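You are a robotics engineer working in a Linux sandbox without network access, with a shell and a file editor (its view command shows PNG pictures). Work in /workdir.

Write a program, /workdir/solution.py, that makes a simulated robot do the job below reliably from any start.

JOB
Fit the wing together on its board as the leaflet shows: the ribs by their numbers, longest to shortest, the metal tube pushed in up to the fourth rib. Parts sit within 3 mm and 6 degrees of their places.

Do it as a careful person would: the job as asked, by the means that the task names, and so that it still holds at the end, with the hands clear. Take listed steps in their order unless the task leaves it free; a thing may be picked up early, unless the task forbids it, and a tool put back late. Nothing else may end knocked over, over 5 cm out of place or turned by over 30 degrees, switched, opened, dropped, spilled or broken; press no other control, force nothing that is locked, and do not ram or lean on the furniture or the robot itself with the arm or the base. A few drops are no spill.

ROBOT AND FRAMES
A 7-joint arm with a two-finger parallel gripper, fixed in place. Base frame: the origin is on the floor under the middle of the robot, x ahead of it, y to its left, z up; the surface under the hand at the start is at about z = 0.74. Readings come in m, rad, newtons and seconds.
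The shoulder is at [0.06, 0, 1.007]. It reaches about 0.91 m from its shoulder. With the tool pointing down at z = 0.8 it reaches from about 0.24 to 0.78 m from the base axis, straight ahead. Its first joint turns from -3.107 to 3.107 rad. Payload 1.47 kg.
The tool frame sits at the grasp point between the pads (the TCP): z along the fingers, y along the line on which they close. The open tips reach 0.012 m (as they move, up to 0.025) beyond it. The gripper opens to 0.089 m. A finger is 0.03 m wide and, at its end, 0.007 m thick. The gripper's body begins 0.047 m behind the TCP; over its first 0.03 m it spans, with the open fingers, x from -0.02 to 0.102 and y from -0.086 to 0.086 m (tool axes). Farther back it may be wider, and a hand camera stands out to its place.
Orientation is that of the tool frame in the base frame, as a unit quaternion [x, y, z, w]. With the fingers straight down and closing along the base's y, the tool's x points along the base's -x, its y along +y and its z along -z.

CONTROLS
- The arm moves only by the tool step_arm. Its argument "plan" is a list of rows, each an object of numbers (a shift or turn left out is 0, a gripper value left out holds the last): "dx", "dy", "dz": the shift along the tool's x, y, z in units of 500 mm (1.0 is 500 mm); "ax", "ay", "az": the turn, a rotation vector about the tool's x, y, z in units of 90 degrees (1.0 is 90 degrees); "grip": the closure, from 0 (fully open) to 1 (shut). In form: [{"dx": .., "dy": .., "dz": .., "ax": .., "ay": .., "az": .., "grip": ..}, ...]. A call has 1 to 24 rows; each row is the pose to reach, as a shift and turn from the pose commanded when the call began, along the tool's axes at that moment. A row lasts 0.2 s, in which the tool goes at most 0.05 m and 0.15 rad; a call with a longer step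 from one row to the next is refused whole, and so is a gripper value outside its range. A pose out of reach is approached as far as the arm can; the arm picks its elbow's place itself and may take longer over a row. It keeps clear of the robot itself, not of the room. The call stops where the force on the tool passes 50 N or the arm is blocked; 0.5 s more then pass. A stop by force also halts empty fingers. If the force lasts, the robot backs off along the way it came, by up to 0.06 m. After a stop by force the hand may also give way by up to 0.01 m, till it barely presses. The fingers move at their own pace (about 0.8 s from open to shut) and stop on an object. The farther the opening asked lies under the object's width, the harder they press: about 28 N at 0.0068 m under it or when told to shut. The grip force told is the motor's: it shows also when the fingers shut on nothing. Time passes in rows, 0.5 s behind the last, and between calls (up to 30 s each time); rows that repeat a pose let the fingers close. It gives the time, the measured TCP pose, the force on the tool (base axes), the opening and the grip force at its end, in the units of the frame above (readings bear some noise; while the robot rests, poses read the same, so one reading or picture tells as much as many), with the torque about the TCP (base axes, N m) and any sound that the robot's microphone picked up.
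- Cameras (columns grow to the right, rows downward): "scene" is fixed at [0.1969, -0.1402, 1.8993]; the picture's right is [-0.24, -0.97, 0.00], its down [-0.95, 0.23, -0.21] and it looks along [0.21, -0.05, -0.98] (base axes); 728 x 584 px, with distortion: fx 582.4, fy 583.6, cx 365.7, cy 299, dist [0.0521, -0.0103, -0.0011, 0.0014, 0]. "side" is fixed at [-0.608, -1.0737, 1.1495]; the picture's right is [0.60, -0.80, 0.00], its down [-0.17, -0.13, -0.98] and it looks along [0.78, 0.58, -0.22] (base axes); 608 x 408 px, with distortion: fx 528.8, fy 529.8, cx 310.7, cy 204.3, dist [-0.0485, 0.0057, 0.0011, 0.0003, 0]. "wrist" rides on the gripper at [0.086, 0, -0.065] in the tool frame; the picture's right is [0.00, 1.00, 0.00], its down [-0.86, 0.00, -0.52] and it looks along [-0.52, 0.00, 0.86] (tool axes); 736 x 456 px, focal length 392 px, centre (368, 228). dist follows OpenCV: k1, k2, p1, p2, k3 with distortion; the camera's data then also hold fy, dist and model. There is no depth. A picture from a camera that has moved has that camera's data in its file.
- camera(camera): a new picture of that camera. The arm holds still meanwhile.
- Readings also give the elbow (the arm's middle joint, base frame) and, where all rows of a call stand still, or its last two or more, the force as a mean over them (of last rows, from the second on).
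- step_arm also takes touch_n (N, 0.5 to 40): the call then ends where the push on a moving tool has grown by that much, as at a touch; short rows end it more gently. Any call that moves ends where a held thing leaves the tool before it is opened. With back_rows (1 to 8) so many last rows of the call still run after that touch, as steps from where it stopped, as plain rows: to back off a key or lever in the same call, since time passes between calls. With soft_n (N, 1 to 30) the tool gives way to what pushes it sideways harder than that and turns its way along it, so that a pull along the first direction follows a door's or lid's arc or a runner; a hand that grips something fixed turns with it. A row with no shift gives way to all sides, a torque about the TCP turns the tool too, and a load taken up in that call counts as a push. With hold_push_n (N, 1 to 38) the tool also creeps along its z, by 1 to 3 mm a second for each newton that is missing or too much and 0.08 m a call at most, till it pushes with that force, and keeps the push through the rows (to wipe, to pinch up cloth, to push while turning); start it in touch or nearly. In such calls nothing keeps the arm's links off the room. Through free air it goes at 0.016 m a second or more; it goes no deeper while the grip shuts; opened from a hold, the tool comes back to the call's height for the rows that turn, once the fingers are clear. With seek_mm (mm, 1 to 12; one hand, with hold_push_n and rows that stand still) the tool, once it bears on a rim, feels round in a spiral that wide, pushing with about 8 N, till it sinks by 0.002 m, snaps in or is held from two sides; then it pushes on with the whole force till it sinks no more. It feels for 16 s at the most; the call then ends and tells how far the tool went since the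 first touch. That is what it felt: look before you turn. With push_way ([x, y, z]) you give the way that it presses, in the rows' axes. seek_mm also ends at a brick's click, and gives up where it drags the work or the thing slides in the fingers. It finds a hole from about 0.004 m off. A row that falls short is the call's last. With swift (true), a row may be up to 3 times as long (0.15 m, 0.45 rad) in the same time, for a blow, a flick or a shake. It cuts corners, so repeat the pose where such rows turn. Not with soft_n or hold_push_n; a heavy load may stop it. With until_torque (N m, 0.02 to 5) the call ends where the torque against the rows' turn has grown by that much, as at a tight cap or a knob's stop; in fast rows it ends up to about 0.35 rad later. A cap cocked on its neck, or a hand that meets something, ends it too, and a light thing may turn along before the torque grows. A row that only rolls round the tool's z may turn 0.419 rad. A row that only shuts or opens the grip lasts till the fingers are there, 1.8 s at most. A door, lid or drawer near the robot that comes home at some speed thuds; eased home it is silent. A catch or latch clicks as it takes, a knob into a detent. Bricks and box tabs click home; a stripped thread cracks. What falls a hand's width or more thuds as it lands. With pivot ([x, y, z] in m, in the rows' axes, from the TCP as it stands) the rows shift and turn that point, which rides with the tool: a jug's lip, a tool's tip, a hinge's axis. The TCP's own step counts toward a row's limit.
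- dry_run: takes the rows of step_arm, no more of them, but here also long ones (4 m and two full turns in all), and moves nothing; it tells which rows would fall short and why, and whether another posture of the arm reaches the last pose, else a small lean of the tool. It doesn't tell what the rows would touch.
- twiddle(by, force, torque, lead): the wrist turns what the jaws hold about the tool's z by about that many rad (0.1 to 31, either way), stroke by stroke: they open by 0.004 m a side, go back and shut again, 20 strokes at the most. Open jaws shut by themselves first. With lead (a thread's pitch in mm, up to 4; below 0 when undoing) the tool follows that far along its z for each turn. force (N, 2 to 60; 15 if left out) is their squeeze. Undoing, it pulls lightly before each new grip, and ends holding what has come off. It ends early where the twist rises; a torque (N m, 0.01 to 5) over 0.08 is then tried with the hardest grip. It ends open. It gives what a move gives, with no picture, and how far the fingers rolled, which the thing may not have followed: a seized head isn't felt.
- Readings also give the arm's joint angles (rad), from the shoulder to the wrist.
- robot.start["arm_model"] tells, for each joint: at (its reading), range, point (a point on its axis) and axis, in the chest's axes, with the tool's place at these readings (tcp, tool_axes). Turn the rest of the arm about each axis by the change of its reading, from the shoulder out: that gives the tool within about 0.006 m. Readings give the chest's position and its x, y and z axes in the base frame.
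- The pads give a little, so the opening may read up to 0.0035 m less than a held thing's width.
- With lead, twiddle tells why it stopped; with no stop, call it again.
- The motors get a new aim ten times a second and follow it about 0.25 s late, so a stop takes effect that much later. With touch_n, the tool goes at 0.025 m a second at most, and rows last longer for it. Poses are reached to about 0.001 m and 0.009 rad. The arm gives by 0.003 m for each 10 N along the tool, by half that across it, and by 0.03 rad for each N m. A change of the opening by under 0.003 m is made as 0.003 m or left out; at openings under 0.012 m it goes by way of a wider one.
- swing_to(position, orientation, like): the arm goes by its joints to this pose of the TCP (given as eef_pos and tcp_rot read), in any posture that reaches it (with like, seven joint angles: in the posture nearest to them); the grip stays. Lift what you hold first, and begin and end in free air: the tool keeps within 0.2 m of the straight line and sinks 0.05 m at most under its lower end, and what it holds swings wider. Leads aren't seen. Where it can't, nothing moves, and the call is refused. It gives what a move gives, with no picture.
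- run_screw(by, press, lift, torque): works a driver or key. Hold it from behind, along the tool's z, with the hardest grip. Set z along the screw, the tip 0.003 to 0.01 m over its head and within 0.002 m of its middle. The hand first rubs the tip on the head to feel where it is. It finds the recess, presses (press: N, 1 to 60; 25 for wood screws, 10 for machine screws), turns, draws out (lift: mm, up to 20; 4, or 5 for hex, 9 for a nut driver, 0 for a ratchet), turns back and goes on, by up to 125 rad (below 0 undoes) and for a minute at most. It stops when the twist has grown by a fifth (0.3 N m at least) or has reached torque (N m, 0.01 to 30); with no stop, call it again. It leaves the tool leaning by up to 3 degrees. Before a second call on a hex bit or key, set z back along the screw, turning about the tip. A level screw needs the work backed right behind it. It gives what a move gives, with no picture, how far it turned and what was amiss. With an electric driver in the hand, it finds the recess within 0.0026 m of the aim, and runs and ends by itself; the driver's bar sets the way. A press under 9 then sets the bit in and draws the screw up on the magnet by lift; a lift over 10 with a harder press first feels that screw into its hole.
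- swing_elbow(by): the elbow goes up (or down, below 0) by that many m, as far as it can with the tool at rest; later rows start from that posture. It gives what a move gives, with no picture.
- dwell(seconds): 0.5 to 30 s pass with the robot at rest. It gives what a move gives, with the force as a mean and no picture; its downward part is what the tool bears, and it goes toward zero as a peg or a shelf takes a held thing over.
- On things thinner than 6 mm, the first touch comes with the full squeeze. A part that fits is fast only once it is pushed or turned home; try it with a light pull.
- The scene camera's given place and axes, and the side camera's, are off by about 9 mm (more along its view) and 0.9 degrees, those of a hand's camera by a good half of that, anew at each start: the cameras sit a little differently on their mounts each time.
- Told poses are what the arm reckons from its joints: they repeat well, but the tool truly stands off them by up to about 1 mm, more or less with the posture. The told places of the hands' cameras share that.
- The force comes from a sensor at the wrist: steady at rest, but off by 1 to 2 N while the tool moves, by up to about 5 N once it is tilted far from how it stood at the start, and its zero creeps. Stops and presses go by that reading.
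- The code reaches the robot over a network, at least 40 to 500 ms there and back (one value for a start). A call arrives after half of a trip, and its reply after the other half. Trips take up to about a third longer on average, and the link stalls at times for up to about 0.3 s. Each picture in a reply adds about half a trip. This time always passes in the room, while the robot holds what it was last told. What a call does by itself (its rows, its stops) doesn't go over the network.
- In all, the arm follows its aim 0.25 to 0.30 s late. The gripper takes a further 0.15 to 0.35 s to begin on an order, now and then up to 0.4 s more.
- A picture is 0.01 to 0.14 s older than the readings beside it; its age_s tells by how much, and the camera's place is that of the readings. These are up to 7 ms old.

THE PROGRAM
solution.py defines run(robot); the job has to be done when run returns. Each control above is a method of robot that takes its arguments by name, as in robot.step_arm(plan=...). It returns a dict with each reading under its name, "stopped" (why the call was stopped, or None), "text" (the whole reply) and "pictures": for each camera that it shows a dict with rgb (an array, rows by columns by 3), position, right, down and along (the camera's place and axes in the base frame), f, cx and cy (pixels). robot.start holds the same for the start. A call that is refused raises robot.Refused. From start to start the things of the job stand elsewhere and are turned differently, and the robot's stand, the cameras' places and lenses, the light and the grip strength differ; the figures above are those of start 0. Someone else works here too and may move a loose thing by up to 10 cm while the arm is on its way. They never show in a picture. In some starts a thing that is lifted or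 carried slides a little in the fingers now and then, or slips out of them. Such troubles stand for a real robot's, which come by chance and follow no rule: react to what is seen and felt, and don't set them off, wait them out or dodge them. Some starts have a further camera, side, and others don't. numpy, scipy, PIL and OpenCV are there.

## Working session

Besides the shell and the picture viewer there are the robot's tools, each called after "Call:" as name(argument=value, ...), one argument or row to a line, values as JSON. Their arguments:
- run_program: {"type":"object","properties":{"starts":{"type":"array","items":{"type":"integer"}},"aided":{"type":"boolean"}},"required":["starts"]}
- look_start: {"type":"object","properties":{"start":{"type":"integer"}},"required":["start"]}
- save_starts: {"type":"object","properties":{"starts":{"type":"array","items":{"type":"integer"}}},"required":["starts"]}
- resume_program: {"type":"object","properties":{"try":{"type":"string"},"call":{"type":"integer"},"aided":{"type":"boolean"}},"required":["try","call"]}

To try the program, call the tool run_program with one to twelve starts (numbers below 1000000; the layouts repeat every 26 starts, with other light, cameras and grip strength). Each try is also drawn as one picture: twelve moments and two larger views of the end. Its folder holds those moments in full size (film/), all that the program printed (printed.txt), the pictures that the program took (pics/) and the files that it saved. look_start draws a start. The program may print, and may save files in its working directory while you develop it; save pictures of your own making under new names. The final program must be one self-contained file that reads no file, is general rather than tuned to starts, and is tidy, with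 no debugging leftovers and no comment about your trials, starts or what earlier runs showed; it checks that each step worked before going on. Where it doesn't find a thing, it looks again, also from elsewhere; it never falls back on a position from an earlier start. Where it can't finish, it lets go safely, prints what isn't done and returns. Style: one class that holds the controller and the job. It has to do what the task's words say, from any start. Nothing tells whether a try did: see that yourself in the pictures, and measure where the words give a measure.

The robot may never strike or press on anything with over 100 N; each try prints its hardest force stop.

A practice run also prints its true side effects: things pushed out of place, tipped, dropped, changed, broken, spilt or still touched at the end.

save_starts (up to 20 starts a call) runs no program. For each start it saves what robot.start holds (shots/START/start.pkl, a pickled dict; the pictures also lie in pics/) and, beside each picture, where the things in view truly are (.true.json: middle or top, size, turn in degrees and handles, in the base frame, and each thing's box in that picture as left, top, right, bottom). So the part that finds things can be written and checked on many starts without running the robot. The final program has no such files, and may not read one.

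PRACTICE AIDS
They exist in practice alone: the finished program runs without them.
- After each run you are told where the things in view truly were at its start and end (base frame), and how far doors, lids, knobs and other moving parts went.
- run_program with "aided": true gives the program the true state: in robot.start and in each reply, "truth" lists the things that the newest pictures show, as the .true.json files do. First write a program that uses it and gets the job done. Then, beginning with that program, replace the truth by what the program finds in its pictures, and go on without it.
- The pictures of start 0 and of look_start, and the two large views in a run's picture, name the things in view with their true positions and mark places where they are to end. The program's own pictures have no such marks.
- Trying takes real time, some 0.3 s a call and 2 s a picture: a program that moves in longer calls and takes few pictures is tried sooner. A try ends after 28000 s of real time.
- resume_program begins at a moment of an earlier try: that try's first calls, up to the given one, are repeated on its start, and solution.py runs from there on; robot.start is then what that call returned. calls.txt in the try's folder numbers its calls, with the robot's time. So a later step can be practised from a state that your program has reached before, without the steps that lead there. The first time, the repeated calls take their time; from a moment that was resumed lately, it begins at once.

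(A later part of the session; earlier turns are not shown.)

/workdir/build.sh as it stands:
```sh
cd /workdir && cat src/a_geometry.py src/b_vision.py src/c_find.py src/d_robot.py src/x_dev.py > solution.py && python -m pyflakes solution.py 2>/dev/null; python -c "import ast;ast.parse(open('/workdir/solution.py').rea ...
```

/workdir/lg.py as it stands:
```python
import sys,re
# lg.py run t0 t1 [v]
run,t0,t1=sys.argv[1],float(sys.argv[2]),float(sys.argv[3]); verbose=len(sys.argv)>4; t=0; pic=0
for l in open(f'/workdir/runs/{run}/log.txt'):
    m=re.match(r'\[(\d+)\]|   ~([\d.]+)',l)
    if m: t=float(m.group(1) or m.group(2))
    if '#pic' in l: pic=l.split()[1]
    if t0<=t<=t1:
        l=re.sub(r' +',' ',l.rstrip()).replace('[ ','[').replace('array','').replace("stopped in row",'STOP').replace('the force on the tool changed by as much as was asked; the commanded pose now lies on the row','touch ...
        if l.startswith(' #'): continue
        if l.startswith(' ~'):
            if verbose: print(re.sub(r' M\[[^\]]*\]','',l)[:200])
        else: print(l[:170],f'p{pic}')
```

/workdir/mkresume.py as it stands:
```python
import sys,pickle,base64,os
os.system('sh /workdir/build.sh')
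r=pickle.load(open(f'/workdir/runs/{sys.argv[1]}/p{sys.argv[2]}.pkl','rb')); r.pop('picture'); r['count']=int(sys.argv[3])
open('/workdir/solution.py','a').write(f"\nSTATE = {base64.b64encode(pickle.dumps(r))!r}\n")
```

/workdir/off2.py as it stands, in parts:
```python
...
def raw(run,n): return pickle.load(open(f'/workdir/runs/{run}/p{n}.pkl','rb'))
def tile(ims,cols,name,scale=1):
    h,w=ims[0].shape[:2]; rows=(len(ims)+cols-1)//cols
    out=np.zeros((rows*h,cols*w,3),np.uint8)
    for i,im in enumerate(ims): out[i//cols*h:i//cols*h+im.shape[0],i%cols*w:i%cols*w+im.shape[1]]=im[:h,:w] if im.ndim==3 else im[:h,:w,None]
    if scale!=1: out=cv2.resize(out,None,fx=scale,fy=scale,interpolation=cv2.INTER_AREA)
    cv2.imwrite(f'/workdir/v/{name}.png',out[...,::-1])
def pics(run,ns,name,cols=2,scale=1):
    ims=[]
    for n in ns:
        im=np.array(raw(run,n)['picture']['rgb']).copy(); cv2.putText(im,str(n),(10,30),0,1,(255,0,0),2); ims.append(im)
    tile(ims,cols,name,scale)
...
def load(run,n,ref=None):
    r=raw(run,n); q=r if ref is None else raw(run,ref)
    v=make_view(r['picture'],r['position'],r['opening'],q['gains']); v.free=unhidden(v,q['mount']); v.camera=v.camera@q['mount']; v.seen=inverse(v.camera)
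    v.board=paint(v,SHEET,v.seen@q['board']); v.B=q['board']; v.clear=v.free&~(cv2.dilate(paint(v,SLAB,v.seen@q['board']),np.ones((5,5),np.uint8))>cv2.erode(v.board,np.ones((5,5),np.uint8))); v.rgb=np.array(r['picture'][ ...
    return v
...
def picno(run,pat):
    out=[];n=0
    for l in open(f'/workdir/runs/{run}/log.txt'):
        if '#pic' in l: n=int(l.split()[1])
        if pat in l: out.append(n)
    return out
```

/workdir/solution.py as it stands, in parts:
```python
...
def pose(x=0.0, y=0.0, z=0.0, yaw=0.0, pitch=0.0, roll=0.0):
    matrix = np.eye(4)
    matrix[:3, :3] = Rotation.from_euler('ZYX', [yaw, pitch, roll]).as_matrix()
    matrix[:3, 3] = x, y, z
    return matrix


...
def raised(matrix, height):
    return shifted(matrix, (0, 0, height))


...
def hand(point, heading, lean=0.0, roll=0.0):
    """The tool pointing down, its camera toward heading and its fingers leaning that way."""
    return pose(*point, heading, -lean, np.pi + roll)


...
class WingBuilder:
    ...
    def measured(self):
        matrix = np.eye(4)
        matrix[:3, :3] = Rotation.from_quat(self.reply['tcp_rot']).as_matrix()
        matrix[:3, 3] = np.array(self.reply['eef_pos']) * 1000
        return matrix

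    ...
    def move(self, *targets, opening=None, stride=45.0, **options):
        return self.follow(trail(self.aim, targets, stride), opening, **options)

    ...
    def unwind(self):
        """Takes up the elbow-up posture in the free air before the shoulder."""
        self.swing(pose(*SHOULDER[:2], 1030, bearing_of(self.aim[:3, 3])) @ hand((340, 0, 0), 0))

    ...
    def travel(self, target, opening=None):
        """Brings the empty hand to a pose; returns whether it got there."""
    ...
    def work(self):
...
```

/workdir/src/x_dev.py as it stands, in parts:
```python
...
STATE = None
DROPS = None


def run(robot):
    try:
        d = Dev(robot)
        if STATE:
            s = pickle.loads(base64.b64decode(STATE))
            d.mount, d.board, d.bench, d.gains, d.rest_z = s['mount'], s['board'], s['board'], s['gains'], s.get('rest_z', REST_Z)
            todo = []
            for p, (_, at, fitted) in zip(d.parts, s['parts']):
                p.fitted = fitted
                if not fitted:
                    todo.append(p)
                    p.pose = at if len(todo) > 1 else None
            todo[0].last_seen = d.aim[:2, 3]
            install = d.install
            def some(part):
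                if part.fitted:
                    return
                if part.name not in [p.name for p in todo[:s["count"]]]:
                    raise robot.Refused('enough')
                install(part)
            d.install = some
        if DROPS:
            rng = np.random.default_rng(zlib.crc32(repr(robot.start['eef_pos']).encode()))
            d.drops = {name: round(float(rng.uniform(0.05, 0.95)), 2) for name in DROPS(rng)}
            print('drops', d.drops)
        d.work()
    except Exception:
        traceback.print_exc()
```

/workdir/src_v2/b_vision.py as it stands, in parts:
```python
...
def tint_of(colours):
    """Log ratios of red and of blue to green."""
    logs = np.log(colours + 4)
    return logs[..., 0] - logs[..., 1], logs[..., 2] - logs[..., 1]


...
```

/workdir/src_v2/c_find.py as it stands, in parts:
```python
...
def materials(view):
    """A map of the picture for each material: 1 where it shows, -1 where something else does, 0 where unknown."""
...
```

View /workdir/v/a.png

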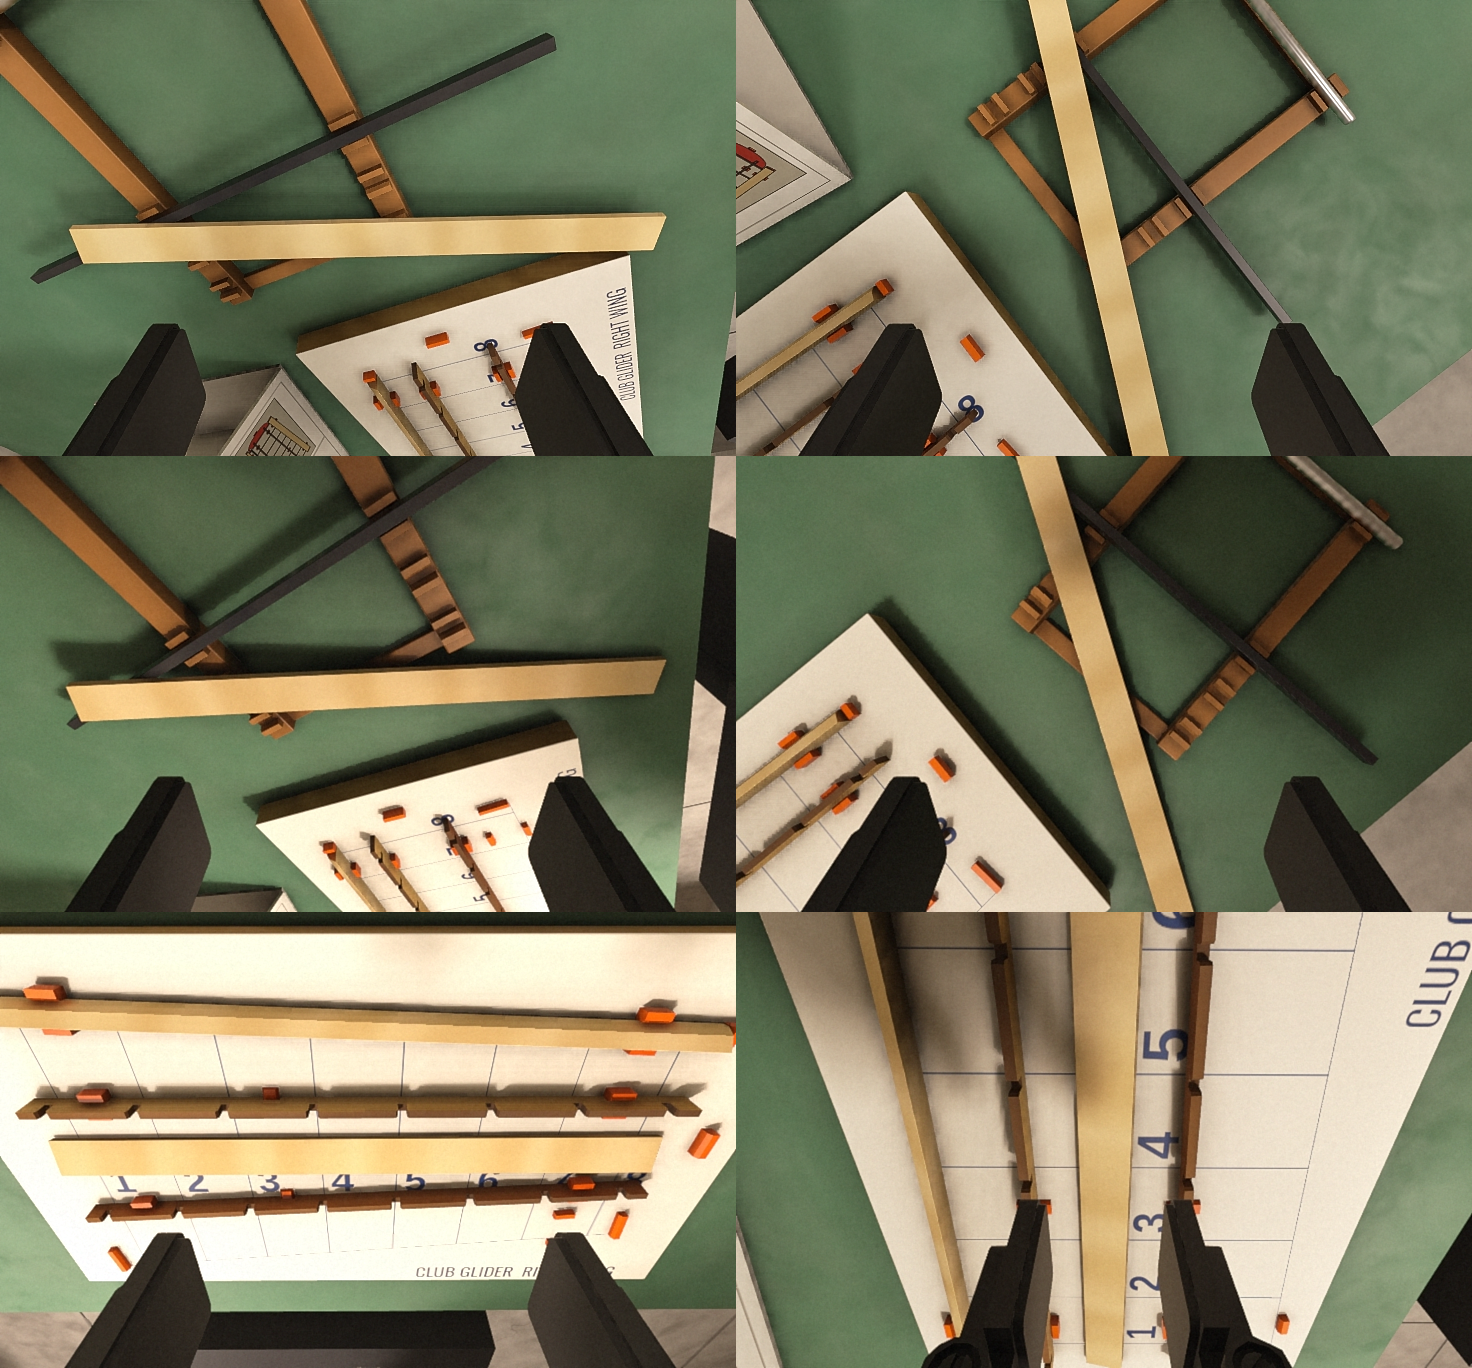

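```bash
cd /workdir && python lg.py 018_start7 405 510; python lg.py 018_start7 245 275 v | cut -c1-200; python -c "
from off2 import *
n=picno('018_start7','TROUBLE rib 2')
print(n)
pics('018_start7',[n[0],n[0]+2,n[0]+3,n[0]+4],'a')"
```

```text
[406] board [-0.16 0.05 0.26 -0.01 0.17 -0.13] 346 p47
[406] inspected rib 1 [-0. -0.2 0.1 -0. -4.6 -0.6] 155 0.5 p47
[406] ===== rib 2 p47
[406] grip 0.0 [7. 0. 31.6] ypr[0. 0. 180.] [170.8 612.8 775.6] ypr[50.8 0. -180. ] p47
[411] hover [0.1 -0.3 0.1 0. -0. -0.8] 70 0.35 p48
[419] TROUBLE rib 2 it slipped out of the fingers p48
[422] ===== rib 2 p48
[436] in rack rib 3 [65.8 689.7 744. ] ypr[50.6 0. 0. ] p51
[436] in rack rib 6 [85.9 673.1 744. ] ypr[50.6 0. 0. ] p51
[436] in rack rib 5 [126.3 640.3 744. ] ypr[50.7 0. 0. ] p51
[436] in rack rib 8 [145.5 624.5 744. ] ypr[51.3 0. 0. ] p51
[436] in rack rib 2 [164.8 607.6 744. ] ypr[50.3 0. 0. ] p51
[436] in rack rib 7 [186.6 590.9 744. ] ypr[50.7 0. 0. ] p51
[436] in rack rib 4 [206.7 574.4 744. ] ypr[50.8 0. 0. ] p51
[436] grip 0.0 [7. 0. 31.6] ypr[0. 0. 180.] [169.3 613. 775.6] ypr[50.3 0. -180. ] p51
[444] hover [-2.3 -0.1 0.5 0. 0. -2.4] 31 0.2 p52
[448] TROUBLE rib 2 the fingers did not get round it p52
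[450] ===== rib 2 p52
[466] in rack rib 3 [65.8 690. 744. ] ypr[50.7 -0. -0. ] p55
[466] in rack rib 6 [86. 673.5 744. ] ypr[50.6 0. -0. ] p55
[466] in rack rib 5 [126.3 640.7 744. ] ypr[50.8 0. -0. ] p55
[466] in rack rib 8 [145.6 624.8 744. ] ypr[51.2 0. -0. ] p55
[466] in rack rib 2 [164.4 607.5 744. ] ypr[50.1 0. -0. ] p55
[466] in rack rib 7 [186.7 591.1 744. ] ypr[50.8 0. -0. ] p55
[466] in rack rib 4 [206.9 574.7 744. ] ypr[50.8 -0. 0. ] p55
[466] grip 2.09 [-17.8 0. 33.7] ypr[0. -28.6 180. ] [153. 593.9 777.7] ypr[50.1 -28.6 180. ] p55
[473] hover [-1. -0. -0. -0. 0. -3.5] 44 0.23 p56
[477] TROUBLE rib 2 the fingers did not get round it p56
[480] ===== rib 2 p56
[495] in rack rib 3 [65.8 690.2 744. ] ypr[50.7 0. 0. ] p59
[495] in rack rib 6 [85.9 673.7 744. ] ypr[50.7 0. 0. ] p59
[495] in rack rib 5 [126.3 640.9 744. ] ypr[50.7 0. 0. ] p59
[495] in rack rib 8 [145.5 625.2 744. ] ypr[51.1 0. 0. ] p59
[495] in rack rib 2 [164.2 607. 744. ] ypr[50. 0. 0.] p59
[495] in rack rib 7 [186.7 591.5 744. ] ypr[50.8 0. 0. ] p59
[495] in rack rib 4 [206.8 575. 744. ] ypr[50.8 0. 0. ] p59
[495] grip 3.0 [7. 0. 31.6] ypr[0. 0. 180.] [168.7 612.4 775.6] ypr[50. 0. -180.] p59
[504] hover [-2.1 -0.2 0.6 0. 0. -1.5] 26 0.19 p60
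[508] TROUBLE rib 2 the fingers did not get round it p60
 ~249.3 at [390.9 398. 809.2] h-47 e[-0.1 0.1 0.6 2.9 -1.6 -0. ] F[-0.4, 0.0, 0.2] o8.7 g28.0
[250] board [0.13 -0.15 -0.05 -0.17 0.31 -0.92] 160 p30
[250] in hand [-0. 0.03 -0. -0. 0. 1.21] 45 p30
 ~251.5 at [390.9 397.7 802.1] h-47 e[0. 0. -0.5 3. -1.3 -2.1] F[0.1, 0.1, 0.0] o8.7 g27.7
 ~253.7 at [390.9 397.7 782.1] h-47 e[-0.1 0.4 -14.8 3. -1.3 -2.1] F[-2.0, -2.4, 5.4] o1.2 g24.0 {5} STOP 8: touch's line, as far along as the tool got
[254] lowered [-0.1 0.4 -11.8 3. -1.3 -2.1] p30
[254] TROUBLE leading edge it slipped out of the fingers p30
 ~256.2 at [390.9 397.7 796.9] h-47 e[-0.2 -1.1 -2.1 4.9 -2.1 -2.1] F[-0.2, -0.1, 0.0] o12.1 g0.0
 ~257.6 at [390.9 397.7 841.9] h-47 e[0.3 0.7 2.1 5.7 -0.3 -2.1] F[0.2, -0.1, 0.3] o12.1 g0.1
[258] ===== leading edge p30
 ~261.5 at [365.3 366.9 1069.9] h50 e[-1.6 -0.5 1.8 0.2 0.7 -0.3] F[-0.5, -0.5, 0.1] o88.7 g0.0
 ~263.3 at [365.3 366.9 1069.9] h50 e[-0.2 -0. -0.3 2.3 -3. -1.5] F[-0.5, -0.5, 0.3] o88.7 g0.0 swing
 ~264.1 at [365.3 366.9 1069.9] h50 e[-0.3 0.3 -0.5 2.3 -3. -1.5] F[-0.5, -0.3, 0.3] o88.7 g0.1
[265] guesses [(1.83, ([395., 392.]))] p31
 ~268.1 at [430. 425. 886.8] h43 e[-0.1 -0.2 -0.8 1.6 -2.5 -2. ] F[0.1, 0.4, 0.3] o88.7 g0.0
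 ~269.6 at [430. 425. 886.8] h43 e[-0.4 0.7 0. -0.9 -1.5 -0.1] F[0.2, 0.1, 0.0] o88.7 g0.0 swing
 ~270.5 at [430. 425. 886.8] h43 e[-0.4 0.4 0.5 -0.9 -1.5 -0.1] F[0.2, 0.1, 0.0] o88.7 g0.0
 ~273.6 at [368.9 361.8 905.9] h50 e[-0.2 -0.4 0. -2.4 -0.3 -1.7] F[-0.8, 0.1, 0.2] o88.7 g0.1
[48, 52, 56, 60]
```

View /workdir/v/a.png

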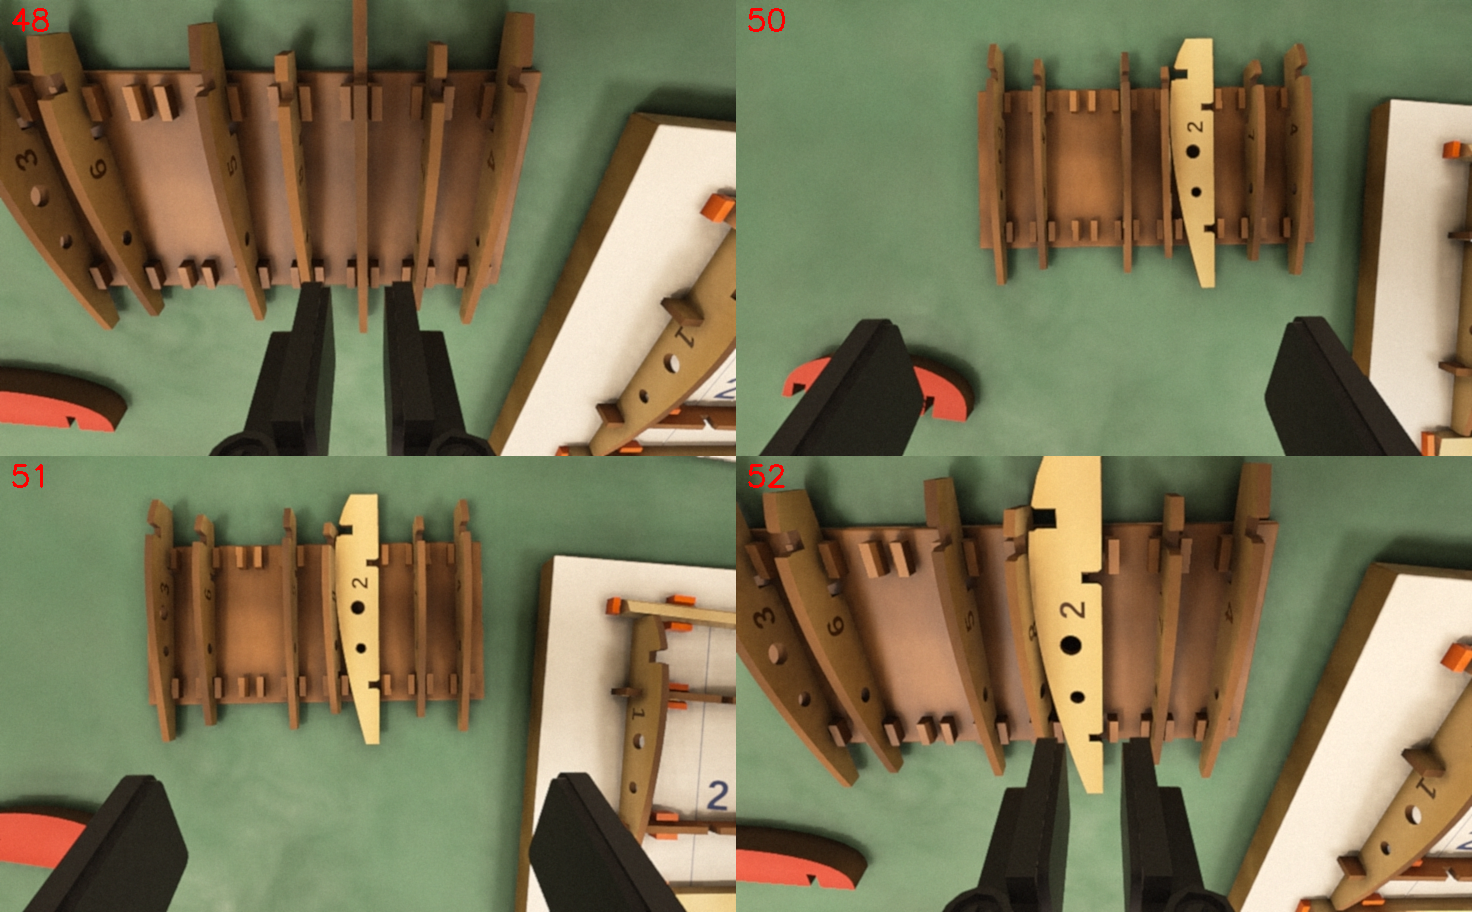

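```bash
cd /workdir && python -c "
from off2 import *
ims=[]
for s in (2,3,8,9,12,18,23):
    run=f'018_start{s}'
    for n in picno(run,'DROPPED'):
        im=np.array(raw(run,n+2)['picture']['rgb'])[:300,130:620].copy(); cv2.putText(im,f'{s}/{n+2}',(10,30),0,1,(255,0,0),2); ims.append(im)
tile(ims,3,'a')"
```

```text
(no output)
```

View /workdir/v/a.png

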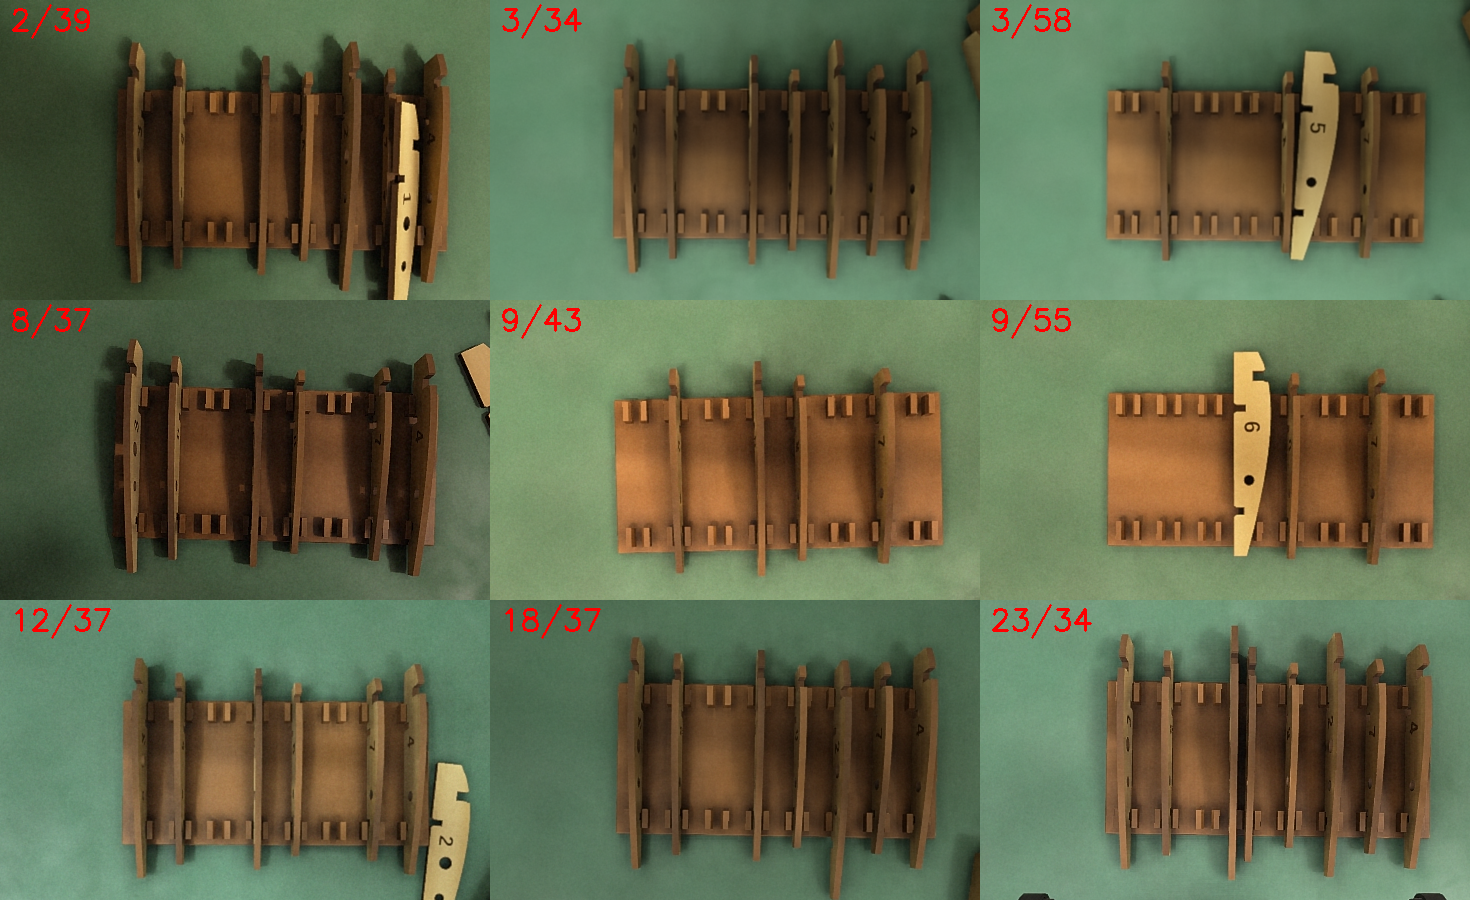

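```bash
cd /workdir && ls runs/018_start24/film; python - <<'E'
import cv2,glob,numpy as np
fs=sorted(glob.glob('/workdir/runs/018_start24/film/*.png'))
ims=[cv2.imread(f) for f in fs]
print(ims[0].shape)
cv2.imwrite('/workdir/v/a.png',np.hstack([ims[3],ims[6]]))
E
```

```text
00_0s.png
01_22s.png
02_50s.png
03_82s.png
04_109s.png
05_138s.png
06_173s.png
07_222s.png
08_279s.png
09_348s.png
10_432s.png
11_485s.png
(400, 640, 3)
```

View /workdir/v/a.png

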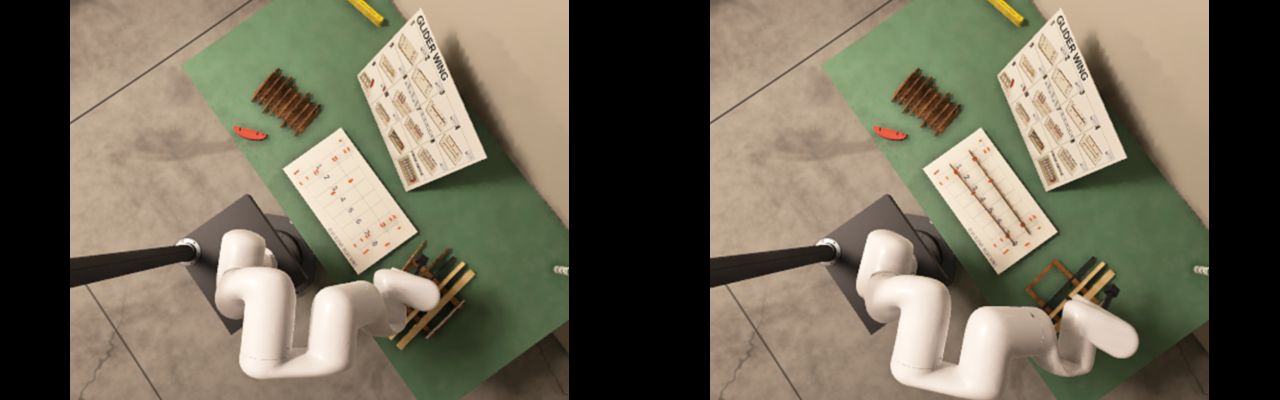

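```bash
cd /workdir && python lg.py 017_start14 520 560; grep -n "" runs/017_start14/calls.txt | sed -n '1,3p'; awk '$0 ~ /5[2-4][0-9]\.[0-9]/' runs/017_start14/calls.txt | head -30; ls runs/017_start14/pics | grep -c side; for s in 15 17 19 20 21 51; do echo $s $(ls shots/$s/pics | grep -c side.png); done
```

```text
[521] lowered [0.4 0.1 -0.6 -0. -0.1 1.3] p54
[529] board [-0.13 -0.07 -0.04 0.03 0.03 -0.05] 225 p55
[529] inspected rib 8 [-0. -0.3 -0. -0. -1.7 -0.8] 114 0.3 p55
[529] ===== carbon spar p55
[536] guesses [(1.56, ([517., -257.]))] p56
[542] measured carbon spar 0 [516.6 -258.3 751.7] ypr[1.1 0. 0. ] 0.78 True p57
[542] grip 0.0 [0. 0. 26.7] ypr[0. 0. 180.] [516.6 -258.3 778.4] ypr[1.1 0. 180. ] p57
[549] hover [0. 0.4 -0. 0. -0. 1.8] 195 0.76 p58
1:1 1.2 s dwell
2:2 1.4 s camera
3:3 7.4 s step_arm
337 520.6 s step_arm
338 521.9 s step_arm
339 523.5 s step_arm
340 525.3 s step_arm
341 526.8 s swing_to
342 527.7 s step_arm
343 528.9 s dwell
344 529.1 s camera
345 531.8 s step_arm
346 533.5 s swing_to
347 534.4 s step_arm
348 535.6 s dwell
349 535.8 s camera
350 539.0 s step_arm
351 540.4 s swing_to
352 541.3 s step_arm
353 542.5 s dwell
354 542.7 s camera
355 546.1 s step_arm
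356 547.2 s swing_to
357 548.1 s step_arm
358 549.3 s dwell
359 549.5 s camera
2
15 1
17 1
19 1
20 1
21 1
51 1
```

```bash
cd /workdir && cat > src/y_exp.py <<'E'


def experiment(d):
    for turn in (0, np.pi):
        for sign in (1, -1):
            def tool(deg):
                return d.board @ pose(-5, -140, 9, yaw=np.pi / 2) @ pose(roll=sign * np.radians(deg)) @ hand((0, sign * 7, -1), turn) @ pose(z=-25)
            d.unwind()
            ok = d.travel(raised(tool(0), 60), 22)
            print('travel', turn, sign, ok, d.reply['joint angles'])
            for deg in (55, 65, 75):
                ok = d.move(raised(tool(deg), 45))
                j = d.reply['joint angles']
                if not ok:
                    print('  not reached', deg, d.reply['text'][-300:]); break
                d.move(raised(tool(deg), -28), stride=3, touch_n=3)
                print('  ', deg, 'height', round(d.measured()[2, 3] - tool(deg)[2, 3], 1), 'F', d.reply['ft_force'], 'M', d.reply['moment'], j, d.reply['stopped'] and d.reply['stopped'][:30])
                if deg == 65:
                    d.robot.camera(camera='scene'); d.robot.camera(camera='side')
                d.move(raised(tool(deg), 45))
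            d.move(raised(tool(0), 80))
E
python - <<'E'
import re
s=open('/workdir/src/x_dev.py').read()
s=s.replace("        d.work()\n","        EXPERIMENT(d) if EXPERIMENT else d.work()\n").replace("DROPS = None\n","DROPS = None\nEXPERIMENT = None\n")
open('/workdir/src/x_dev.py','w').write(s)
E
python mkresume.py 017_start14 56 1; cat src/y_exp.py >> solution.py; echo "EXPERIMENT = experiment" >> solution.py
```

```text
(no output)
```

Call:
resume_program(
  try="017_start14",
  call=344,
)

```text
start 14: the program ran to its end; ended at 660 s after 64 calls; force stops 0; side effects: none; picture: runs/019_start14/film.png
truly, at the start (base frame, m): main spar middle [0.517, -0.195, 0.759], turned 1.0 degrees; rear spar middle [0.517, -0.227, 0.758], turned 1.0 degrees; leading edge middle [0.518, -0.29, 0.759], turned 1.0 degrees; trailing edge middle [0.519, -0.33, 0.756], turned 1.0 degrees; carbon spar middle [0.517, -0.258, 0.756], turned 1.0 degrees; joiner tube middle [0.519, -0.371, 0.756], turned 1.0 degrees; plywood rib middle [0.572, 0.457, 0.757], turned -97.0 degrees; plywood rib middle [0.562, 0.38, 0.757], turned -97.0 degrees; plywood rib middle [0.578, 0.509, 0.756], turned -97.0 degrees; plywood rib middle [0.556, 0.328, 0.756], turned -97.0 degrees; plywood rib middle [0.568, 0.432, 0.756], turned -97.0 degrees; plywood rib middle [0.575, 0.483, 0.755], turned -97.0 degrees; plywood rib middle [0.559, 0.354, 0.755], turned -97.0 degrees; plywood rib middle [0.565, 0.406, 0.754], turned -97.0 degrees; wing tip block middle [0.314, 0.374, 0.748], turned 168.0 degrees; strip rest middle [0.518, -0.282, 0.748], turned -89.0 degrees
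truly, at the end (base frame, m): main spar middle [0.465, 0.054, 0.767], turned -90.0 degrees; rear spar middle [0.397, 0.054, 0.766], turned -87.0 degrees; leading edge middle [0.508, 0.054, 0.767], turned -92.0 degrees; trailing edge middle [0.355, 0.055, 0.764], turned -84.0 degrees; carbon spar middle [0.517, -0.258, 0.756], turned 1.0 degrees; joiner tube middle [0.519, -0.371, 0.756], turned 1.0 degrees; plywood rib middle [0.43, 0.209, 0.773], turned -90.0 degrees; plywood rib middle [0.431, 0.165, 0.773], turned -90.0 degrees; plywood rib middle [0.432, 0.121, 0.772], turned -90.0 degrees; plywood rib middle [0.433, 0.077, 0.772], turned -90.0 degrees; plywood rib middle [0.435, 0.033, 0.772], turned -90.0 degrees; plywood rib middle [0.436, -0.011, 0.771], turned -90.0 degrees; plywood rib middle [0.437, -0.055, 0.771], turned -90.0 degrees; plywood rib middle [0.439, -0.1, 0.77], turned -90.0 degrees; wing tip block middle [0.314, 0.374, 0.748], turned 168.0 degrees; building board middle [0.425, 0.05, 0.753], turned -90.0 degrees
travel 0 1 True [0.005, -0.744, 0.318, 2.985, 0.269, 0.895, 0.07]
   55 height -18.0 F [0.4, 1.6, 2.0] M [-0.18, -0.04, 0.03] [0.084, -0.195, -0.66, 2.847, 0.738, 1.161, -1.086] stopped in row 23: the force o
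   65 height -7.2 F [0.1, 1.4, 0.1] M [-0.12, -0.02, 0.04] [0.079, 0.068, -0.731, 2.74, 0.855, 1.388, -1.321] stopped in row 20: the force o
   75 height 10.0 F [0.3, 1.5, 0.2] M [-0.11, -0.01, 0.09] [-0.019, 0.344, -0.677, 2.623, 0.923, 1.63, -1.504] stopped in row 14: the force o
travel 0 -1 True [1.066, -1.107, -0.944, 2.936, -0.874, 1.232, 0.89]
   55 height -17.7 F [0.3, 1.4, 1.2] M [-0.15, -0.04, 0.03] [1.63, 0.094, -0.77, 2.573, -0.534, 1.337, 1.197] stopped in row 23: the force o
   65 height -4.9 F [0.2, 1.6, 0.1] M [-0.1, -0.03, 0.02] [1.646, 0.318, -0.721, 2.482, -0.45, 1.393, 1.162] stopped in row 19: the force o
   75 height 10.0 F [-0.3, 1.7, 1.6] M [0.05, -0.06, 0.06] [1.639, 0.518, -0.665, 2.384, -0.398, 1.473, 1.141] stopped in row 14: the force o
travel 3.141592653589793 1 True [0.948, -0.918, -0.773, 2.95, -0.688, 1.063, -2.347]
   55 height -17.9 F [-0.3, 1.8, 0.7] M [-0.16, -0.06, -0.02] [0.682, -1.543, -1.756, 2.836, -0.791, 1.211, -2.983] stopped in row 23: the force o
   65 height -7.1 F [-0.4, 1.3, 1.0] M [-0.23, -0.04, -0.01] [0.665, -1.642, -1.885, 2.754, -0.756, 1.281, -3.061] stopped in row 20: the force o
   75 height 7.4 F [-0.3, 1.7, 0.5] M [-0.15, -0.03, 0.02] [0.604, -1.836, -2.011, 2.653, -0.777, 1.422, -3.06] stopped in row 15: the force o
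travel 3.141592653589793 -1 True [0.922, -0.969, -0.81, 2.955, -0.73, 1.105, -2.374]
   55 height -17.8 F [-0.2, 1.5, 2.1] M [-0.11, -0.05, 0.06] [1.295, 0.08, -0.435, 2.567, -0.553, 1.353, -1.916] stopped in row 24: the force o
   65 height -7.3 F [0.1, 1.7, 0.4] M [-0.08, -0.02, 0.04] [1.328, 0.262, -0.412, 2.473, -0.524, 1.435, -1.902] stopped in row 20: the force o
   75 height 7.2 F [0.5, 1.8, 1.6] M [0.04, -0.06, 0.03] [1.344, 0.445, -0.38, 2.372, -0.496, 1.534, -1.894] stopped in row 15: the force o
```

```bash
cd /workdir; python lg.py 018_start8 300 392 | cut -c1-150; python lg.py 018_start8 338 345 v| cut -c1-170; python lg.py 018_start8 386 392 v| cut -c1-170; python lg.py 018_start12 340 500 | grep -v "in rack" | cut -c1-150;  python lg.py 018_start3 270 400 | grep -v "in rack" | cut -c1-150
```

```text
[301] ===== rib 2 p35
[317] in rack rib 3 [89.6 760.2 744. ] ypr[20.4 0. 0. ] p38
[317] in rack rib 6 [98.7 736. 744. ] ypr[20.4 0. 0. ] p38
[317] in rack rib 5 [116.9 687.3 744. ] ypr[20.5 0. 0. ] p38
[317] in rack rib 8 [125.9 663. 744. ] ypr[20.4 0. 0. ] p38
[317] in rack rib 7 [144.1 614.2 744. ] ypr[20.5 0. 0. ] p38
[317] in rack rib 4 [153.1 589.8 744. ] ypr[20.5 0. 0. ] p38
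[317] guesses [(1.99, ([191., 528.])), (1.48, ([156., 590.]))] p38
[335] identified rib 2 90 [192.6 526.7 739.6] ypr[46.2 -0. -0.1] 0.82 p40
[335] grip 0.15 [30.6 0. 23.9] ypr[0. 0. 180.] [213.8 548.7 763.5] ypr[46.2 0. 180. ] p40
[341] hover [0.2 -0.1 0.1 -0. -0. 0.2] 195 0.97 p41
[344] TROUBLE rib 2 the fingers did not get round it p41
[347] ===== rib 2 p41
[364] in rack rib 3 [89.6 760.2 744. ] ypr[20.4 0. 0. ] p44
[364] in rack rib 6 [98.7 736.1 744. ] ypr[20.5 0. 0. ] p44
[364] in rack rib 5 [116.9 687.4 744. ] ypr[20.4 0. 0. ] p44
[364] in rack rib 8 [125.9 663. 744. ] ypr[20.5 0. 0. ] p44
[364] in rack rib 7 [144.1 614.2 744. ] ypr[20.5 0. 0. ] p44
[364] in rack rib 4 [153.1 589.9 744. ] ypr[20.5 0. 0. ] p44
[364] guesses [(1.99, ([191., 530.])), (1.7, ([90., 759.])), (1.48, ([152., 590.]))] p44
[381] identified rib 2 90 [192.7 526.4 739.7] ypr[46.2 0. -0.1] 0.83 p46
[381] grip 0.81 [53.7 0. 23.9] ypr[0. 0. 180.] [229.9 565.2 763.6] ypr[46.2 0. 180. ] p46
[387] hover [0.1 -0.1 0.1 -0. -0. -0.4] 190 0.98 p47
[391] TROUBLE rib 2 the fingers did not get round it p47
 ~338.3 at [190.3 524.3 865. ] h46 e[-0.5 -0.3 0.5 4.5 -0.3 0.7] F[0.4, -0.1, 0.0] o35.7 g0.0
 ~339.1 at [190.3 524.3 865. ] h46 e[-0.4 0.1 0.2 3.7 1.6 -1.1] F[0.4, -0.2, 0.1] o35.7 g0.0 swing
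 ~340.1 at [190.3 524.3 815.6] h46 e[0.5 0.1 -0.2 3.7 1.6 -1.1] F[0.5, -0.2, 0.1] o35.7 g0.1
[341] hover [0.2 -0.1 0.1 -0. -0. 0.2] 195 0.97 p41
 ~342.2 at [214. 548.8 791.5] h46 e[0.1 -0.6 0.1 4.5 -0.3 -0.9] F[0.4, -0.1, 0.2] o35.7 g0.1
 ~344.1 at [214. 548.8 763.5] h46 e[0.1 -0.5 -13.3 1.8 0.8 1. ] F[0.2, -0.5, 0.5] o35.7 g0.1 {5} STOP 6: touch's line, as far along as the tool got
[344] TROUBLE rib 2 the fingers did not get round it p41
 ~386.3 at [190.4 524. 815.7] h46 e[0.4 -0.4 -0.3 0.8 -1.8 -1.4] F[0.6, -0.2, 0.2] o35.7 g0.1
[387] hover [0.1 -0.1 0.1 -0. -0. -0.4] 190 0.98 p47
 ~389.4 at [230. 565.2 791.7] h46 e[-0.2 -0.1 -0.4 0.8 -1.8 0.8] F[0.4, -0.3, -0.2] o35.7 g0.1
 ~391.2 at [230. 565.2 763.7] h46 e[-0.1 -0.6 -13.1 -1.8 -0.8 0.8] F[0.3, -0.5, 0.9] o35.7 g0.1 {5} STOP 6: touch's line, as far along as the tool got
[391] TROUBLE rib 2 the fingers did not get round it p47
[342] guesses [(1.61, ([463., 361.])), (1.85, ([504., 152.])), (1.42, ([455., 284.])), (1.42, ([554., 206.]))] p38
[363] identified rib 2 90 [505.2 147.2 739.7] ypr[23.4 -0. 0. ] 0.83 p40
[363] grip 0.15 [-15.6 0. 23.9] ypr[0. 0. 180.] [490.9 141. 763.6] ypr[23.4 0. 180. ] p40
[372] hover [0. 0.1 0.3 0. -0. -0.8] 190 0.93 p41
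[375] TROUBLE rib 2 the fingers did not get round it p41
[378] ===== rib 2 p41
[397] guesses [(1.98, ([504., 151.])), (1.62, ([463., 367.])), (1.5, ([554., 207.])), (1.41, ([453., 288.]))] p44
[418] identified rib 2 90 [505.2 147.3 740.2] ypr[23.4 -0. -0. ] 0.85 p46
[418] grip 0.31 [-38.7 0. 23.9] ypr[0. 0. 180.] [469.7 131.9 764. ] ypr[23.4 0. 180. ] p46
[426] hover [-0.1 -0.2 -0. 0. -0. -0.9] 195 0.98 p47
[430] TROUBLE rib 2 the fingers did not get round it p47
[432] ===== rib 2 p47
[449] guesses [(1.99, ([502., 151.])), (1.62, ([464., 366.])), (1.42, ([452., 289.])), (1.44, ([552., 207.]))] p50
[470] identified rib 2 90 [505.2 147.3 739.9] ypr[23.4 0. 0. ] 0.85 p52
[470] grip 3.15 [-15.6 0. 23.9] ypr[0. 0. 180.] [490.9 141.1 763.8] ypr[23.4 0. 180. ] p52
[478] hover [-0.3 -0.2 0. 0. -0. -0.3] 197 0.98 p53
[489] board [1.8 0.25 0.26 0.04 -0.02 -2.39] 177 p54
[489] in hand [0.31 -1.19 0. 0. -0. 10.86] 113 p54
[492] lowered [0.3 0.2 -13. 0.1 2. -3.2] p54
[495] TROUBLE rib 2 it still lies on its side p54
[498] ===== rib 2 p54
[283] guesses [(1.87, ([232., 548.])), (1.51, ([195., 598.]))] p35
[301] identified rib 1 0 [230.8 547.3 740.6] ypr[39.1 -0.1 0. ] 0.82 p37
[301] grip 0.0 [10. 0. 31.6] ypr[0. 0. 180.] [238.6 553.6 772.1] ypr[39.1 0. 180. ] p37
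[307] hover [0.1 0.2 0.2 -0. -0. 0.5] 209 0.96 p38
[310] TROUBLE rib 1 the fingers did not get round it p38
[312] ===== rib 1 p38
[326] guesses [(1.86, ([232., 547.])), (1.62, ([132., 769.])), (1.49, ([195., 597.]))] p41
[344] identified rib 1 0 [230.8 547.4 740.5] ypr[39. -0. 0.1] 0.81 p43
[344] grip 0.79 [-10.2 0. 33.7] ypr[0. -9.7 180. ] [222.9 541. 774.3] ypr[39. -9.7 180. ] p43
[350] hover [0.2 0.1 0.4 -0. -0. 0.8] 244 0.96 p44
[359] board [-0.15 -0.47 0.19 0.01 0.01 -0.33] 191 p45
[359] in hand [0.07 0.08 0. -0. -0. 1.89] 78 p45
[364] lowered [0.4 -0.2 0.1 -3. 2.7 -0.2] p45
[370] board [-0.31 -0.11 0.1 0.02 0.14 -0.29] 339 p46
[370] inspected rib 1 [-0. -0. 0.7 0. -2.8 -2.4] 137 0.9 p46
[370] ===== rib 2 p46
[370] grip 0.0 [7. 0. 31.6] ypr[0. 0. 180.] [187.3 652.1 775.6] ypr[21.7 0. -180. ] p46
[377] hover [0.2 -0.1 0.5 0. 0. -0.2] 84 0.39 p47
[388] board [-0.05 0.21 0.21 0.02 0.08 0.16] 224 p48
[388] in hand [0.26 0.13 0. -0. -0. -0.3 ] 76 p48
[393] lowered [0.4 -0.4 0.6 2.5 -1.9 1. ] p48
[400] board [0.28 -0.07 0.16 0.05 0.11 -0.16] 322 p49
[400] inspected rib 2 [0. 0.2 1. -0. 4.3 1.5] 102 1.3 p49
[400] ===== rib 3 p49
[400] grip 4.6 [-17.8 0. 33.7] ypr[0. -28.6 180. ] [117.2 762.1 777.9] ypr[18.5 -28.5 -173.5] p49
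```

```bash
cd /workdir && python -c "
from off2 import *
ims=[]
for run,n in (('018_start2',39),('018_start3',58),('018_start8',37),('018_start9',55),('018_start12',37),('018_start7',50)):
    v=load(run,n); m=materials(v)['edge']
    im=v.rgb.copy(); o=np.dstack([(m+1)*127]*3).astype(np.uint8)
    ims.append(np.hstack([im[:330,250:736],o[:330,250:736]]))
tile(ims,2,'a',0.8)"
```

```text
(no output)
```

View /workdir/v/a.png

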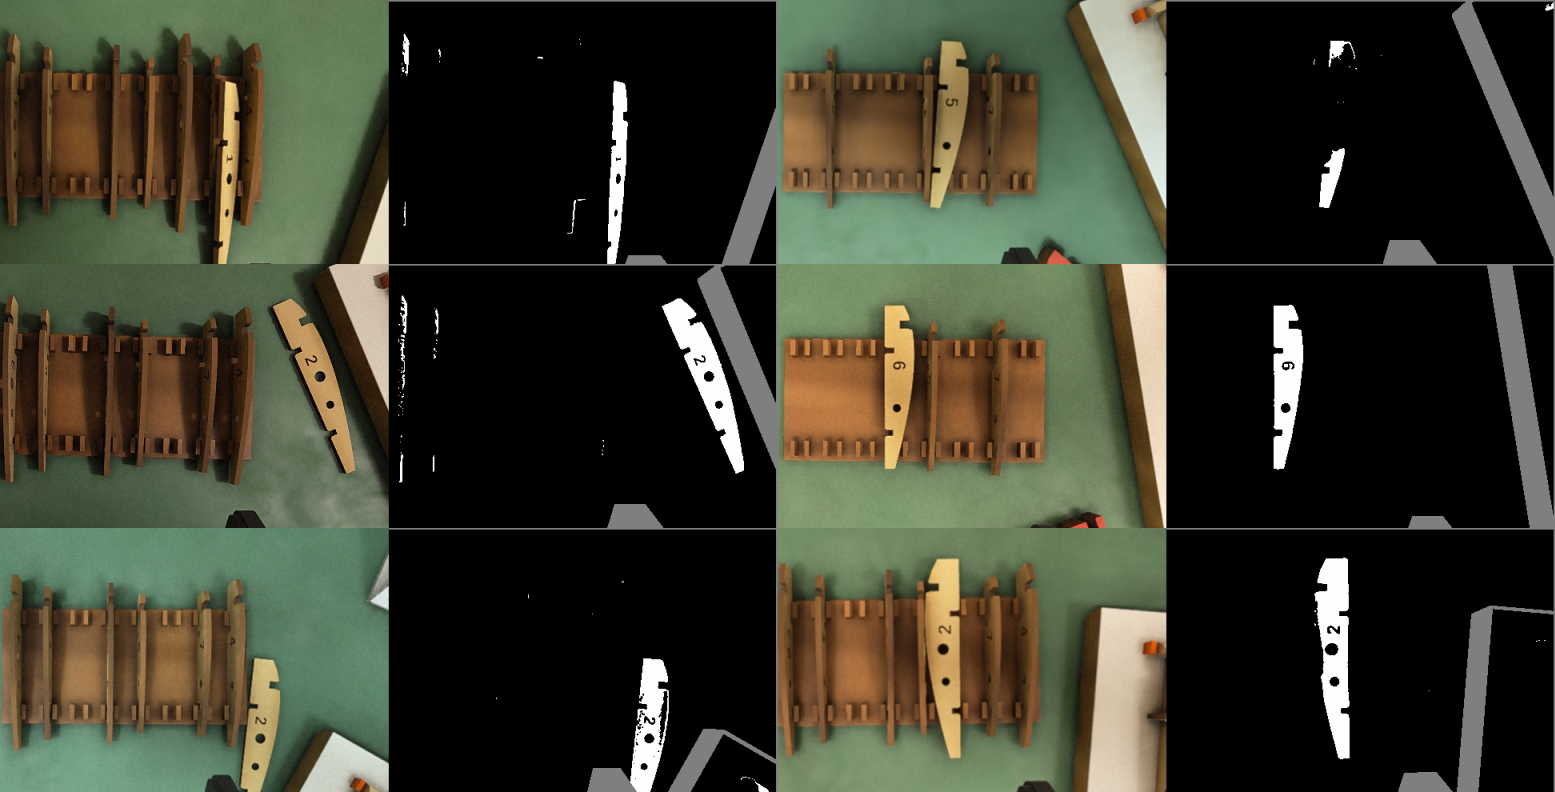

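```bash
cd /workdir && cat > t26.py <<'E'
from off2 import *
cases=(('018_start2',39,(408,140),(215,160),(435,150)),('018_start3',58,(340,160),(240,160),(395,170)),('018_start8',37,(475,70),(215,170),(425,170)),('018_start9',55,(270,150),(180,170),(400,170)),('018_start12',37,(452,190),(220,170),(412,160)),('018_start7',50,(330,175),(230,170),(430,150)))
for run,n,*pts in cases:
    v=load(run,n); c=cv2.GaussianBlur(v.image,(0,0),1.5)
    s=''
    for x,y in pts:
        p=c[y,x+130]; r,b=tint_of(p); s+=f' | r{r:.2f} b{b:.2f} L{p[1]/v.white:.2f}'
    print(run,n,round(v.white),s)
E
python t26.py
```

```text
018_start2 39 149  | r0.10 b-0.32 L1.32 | r0.38 b-0.53 L0.52 | r0.38 b-0.83 L0.35
018_start3 58 250  | r0.20 b-0.39 L0.56 | r0.36 b-0.46 L0.36 | r0.37 b-0.41 L0.24
018_start8 37 145  | r0.18 b-0.37 L1.03 | r0.39 b-0.52 L0.52 | r0.39 b-0.63 L0.32
018_start9 55 250  | r0.16 b-0.47 L0.65 | r0.33 b-0.46 L0.51 | r0.33 b-0.48 L0.29
018_start12 37 250  | r0.15 b-0.35 L0.74 | r0.33 b-0.39 L0.50 | r0.24 b-0.44 L0.33
018_start7 50 243  | r0.13 b-0.40 L0.68 | r0.33 b-0.47 L0.43 | r0.31 b-0.60 L0.21
```

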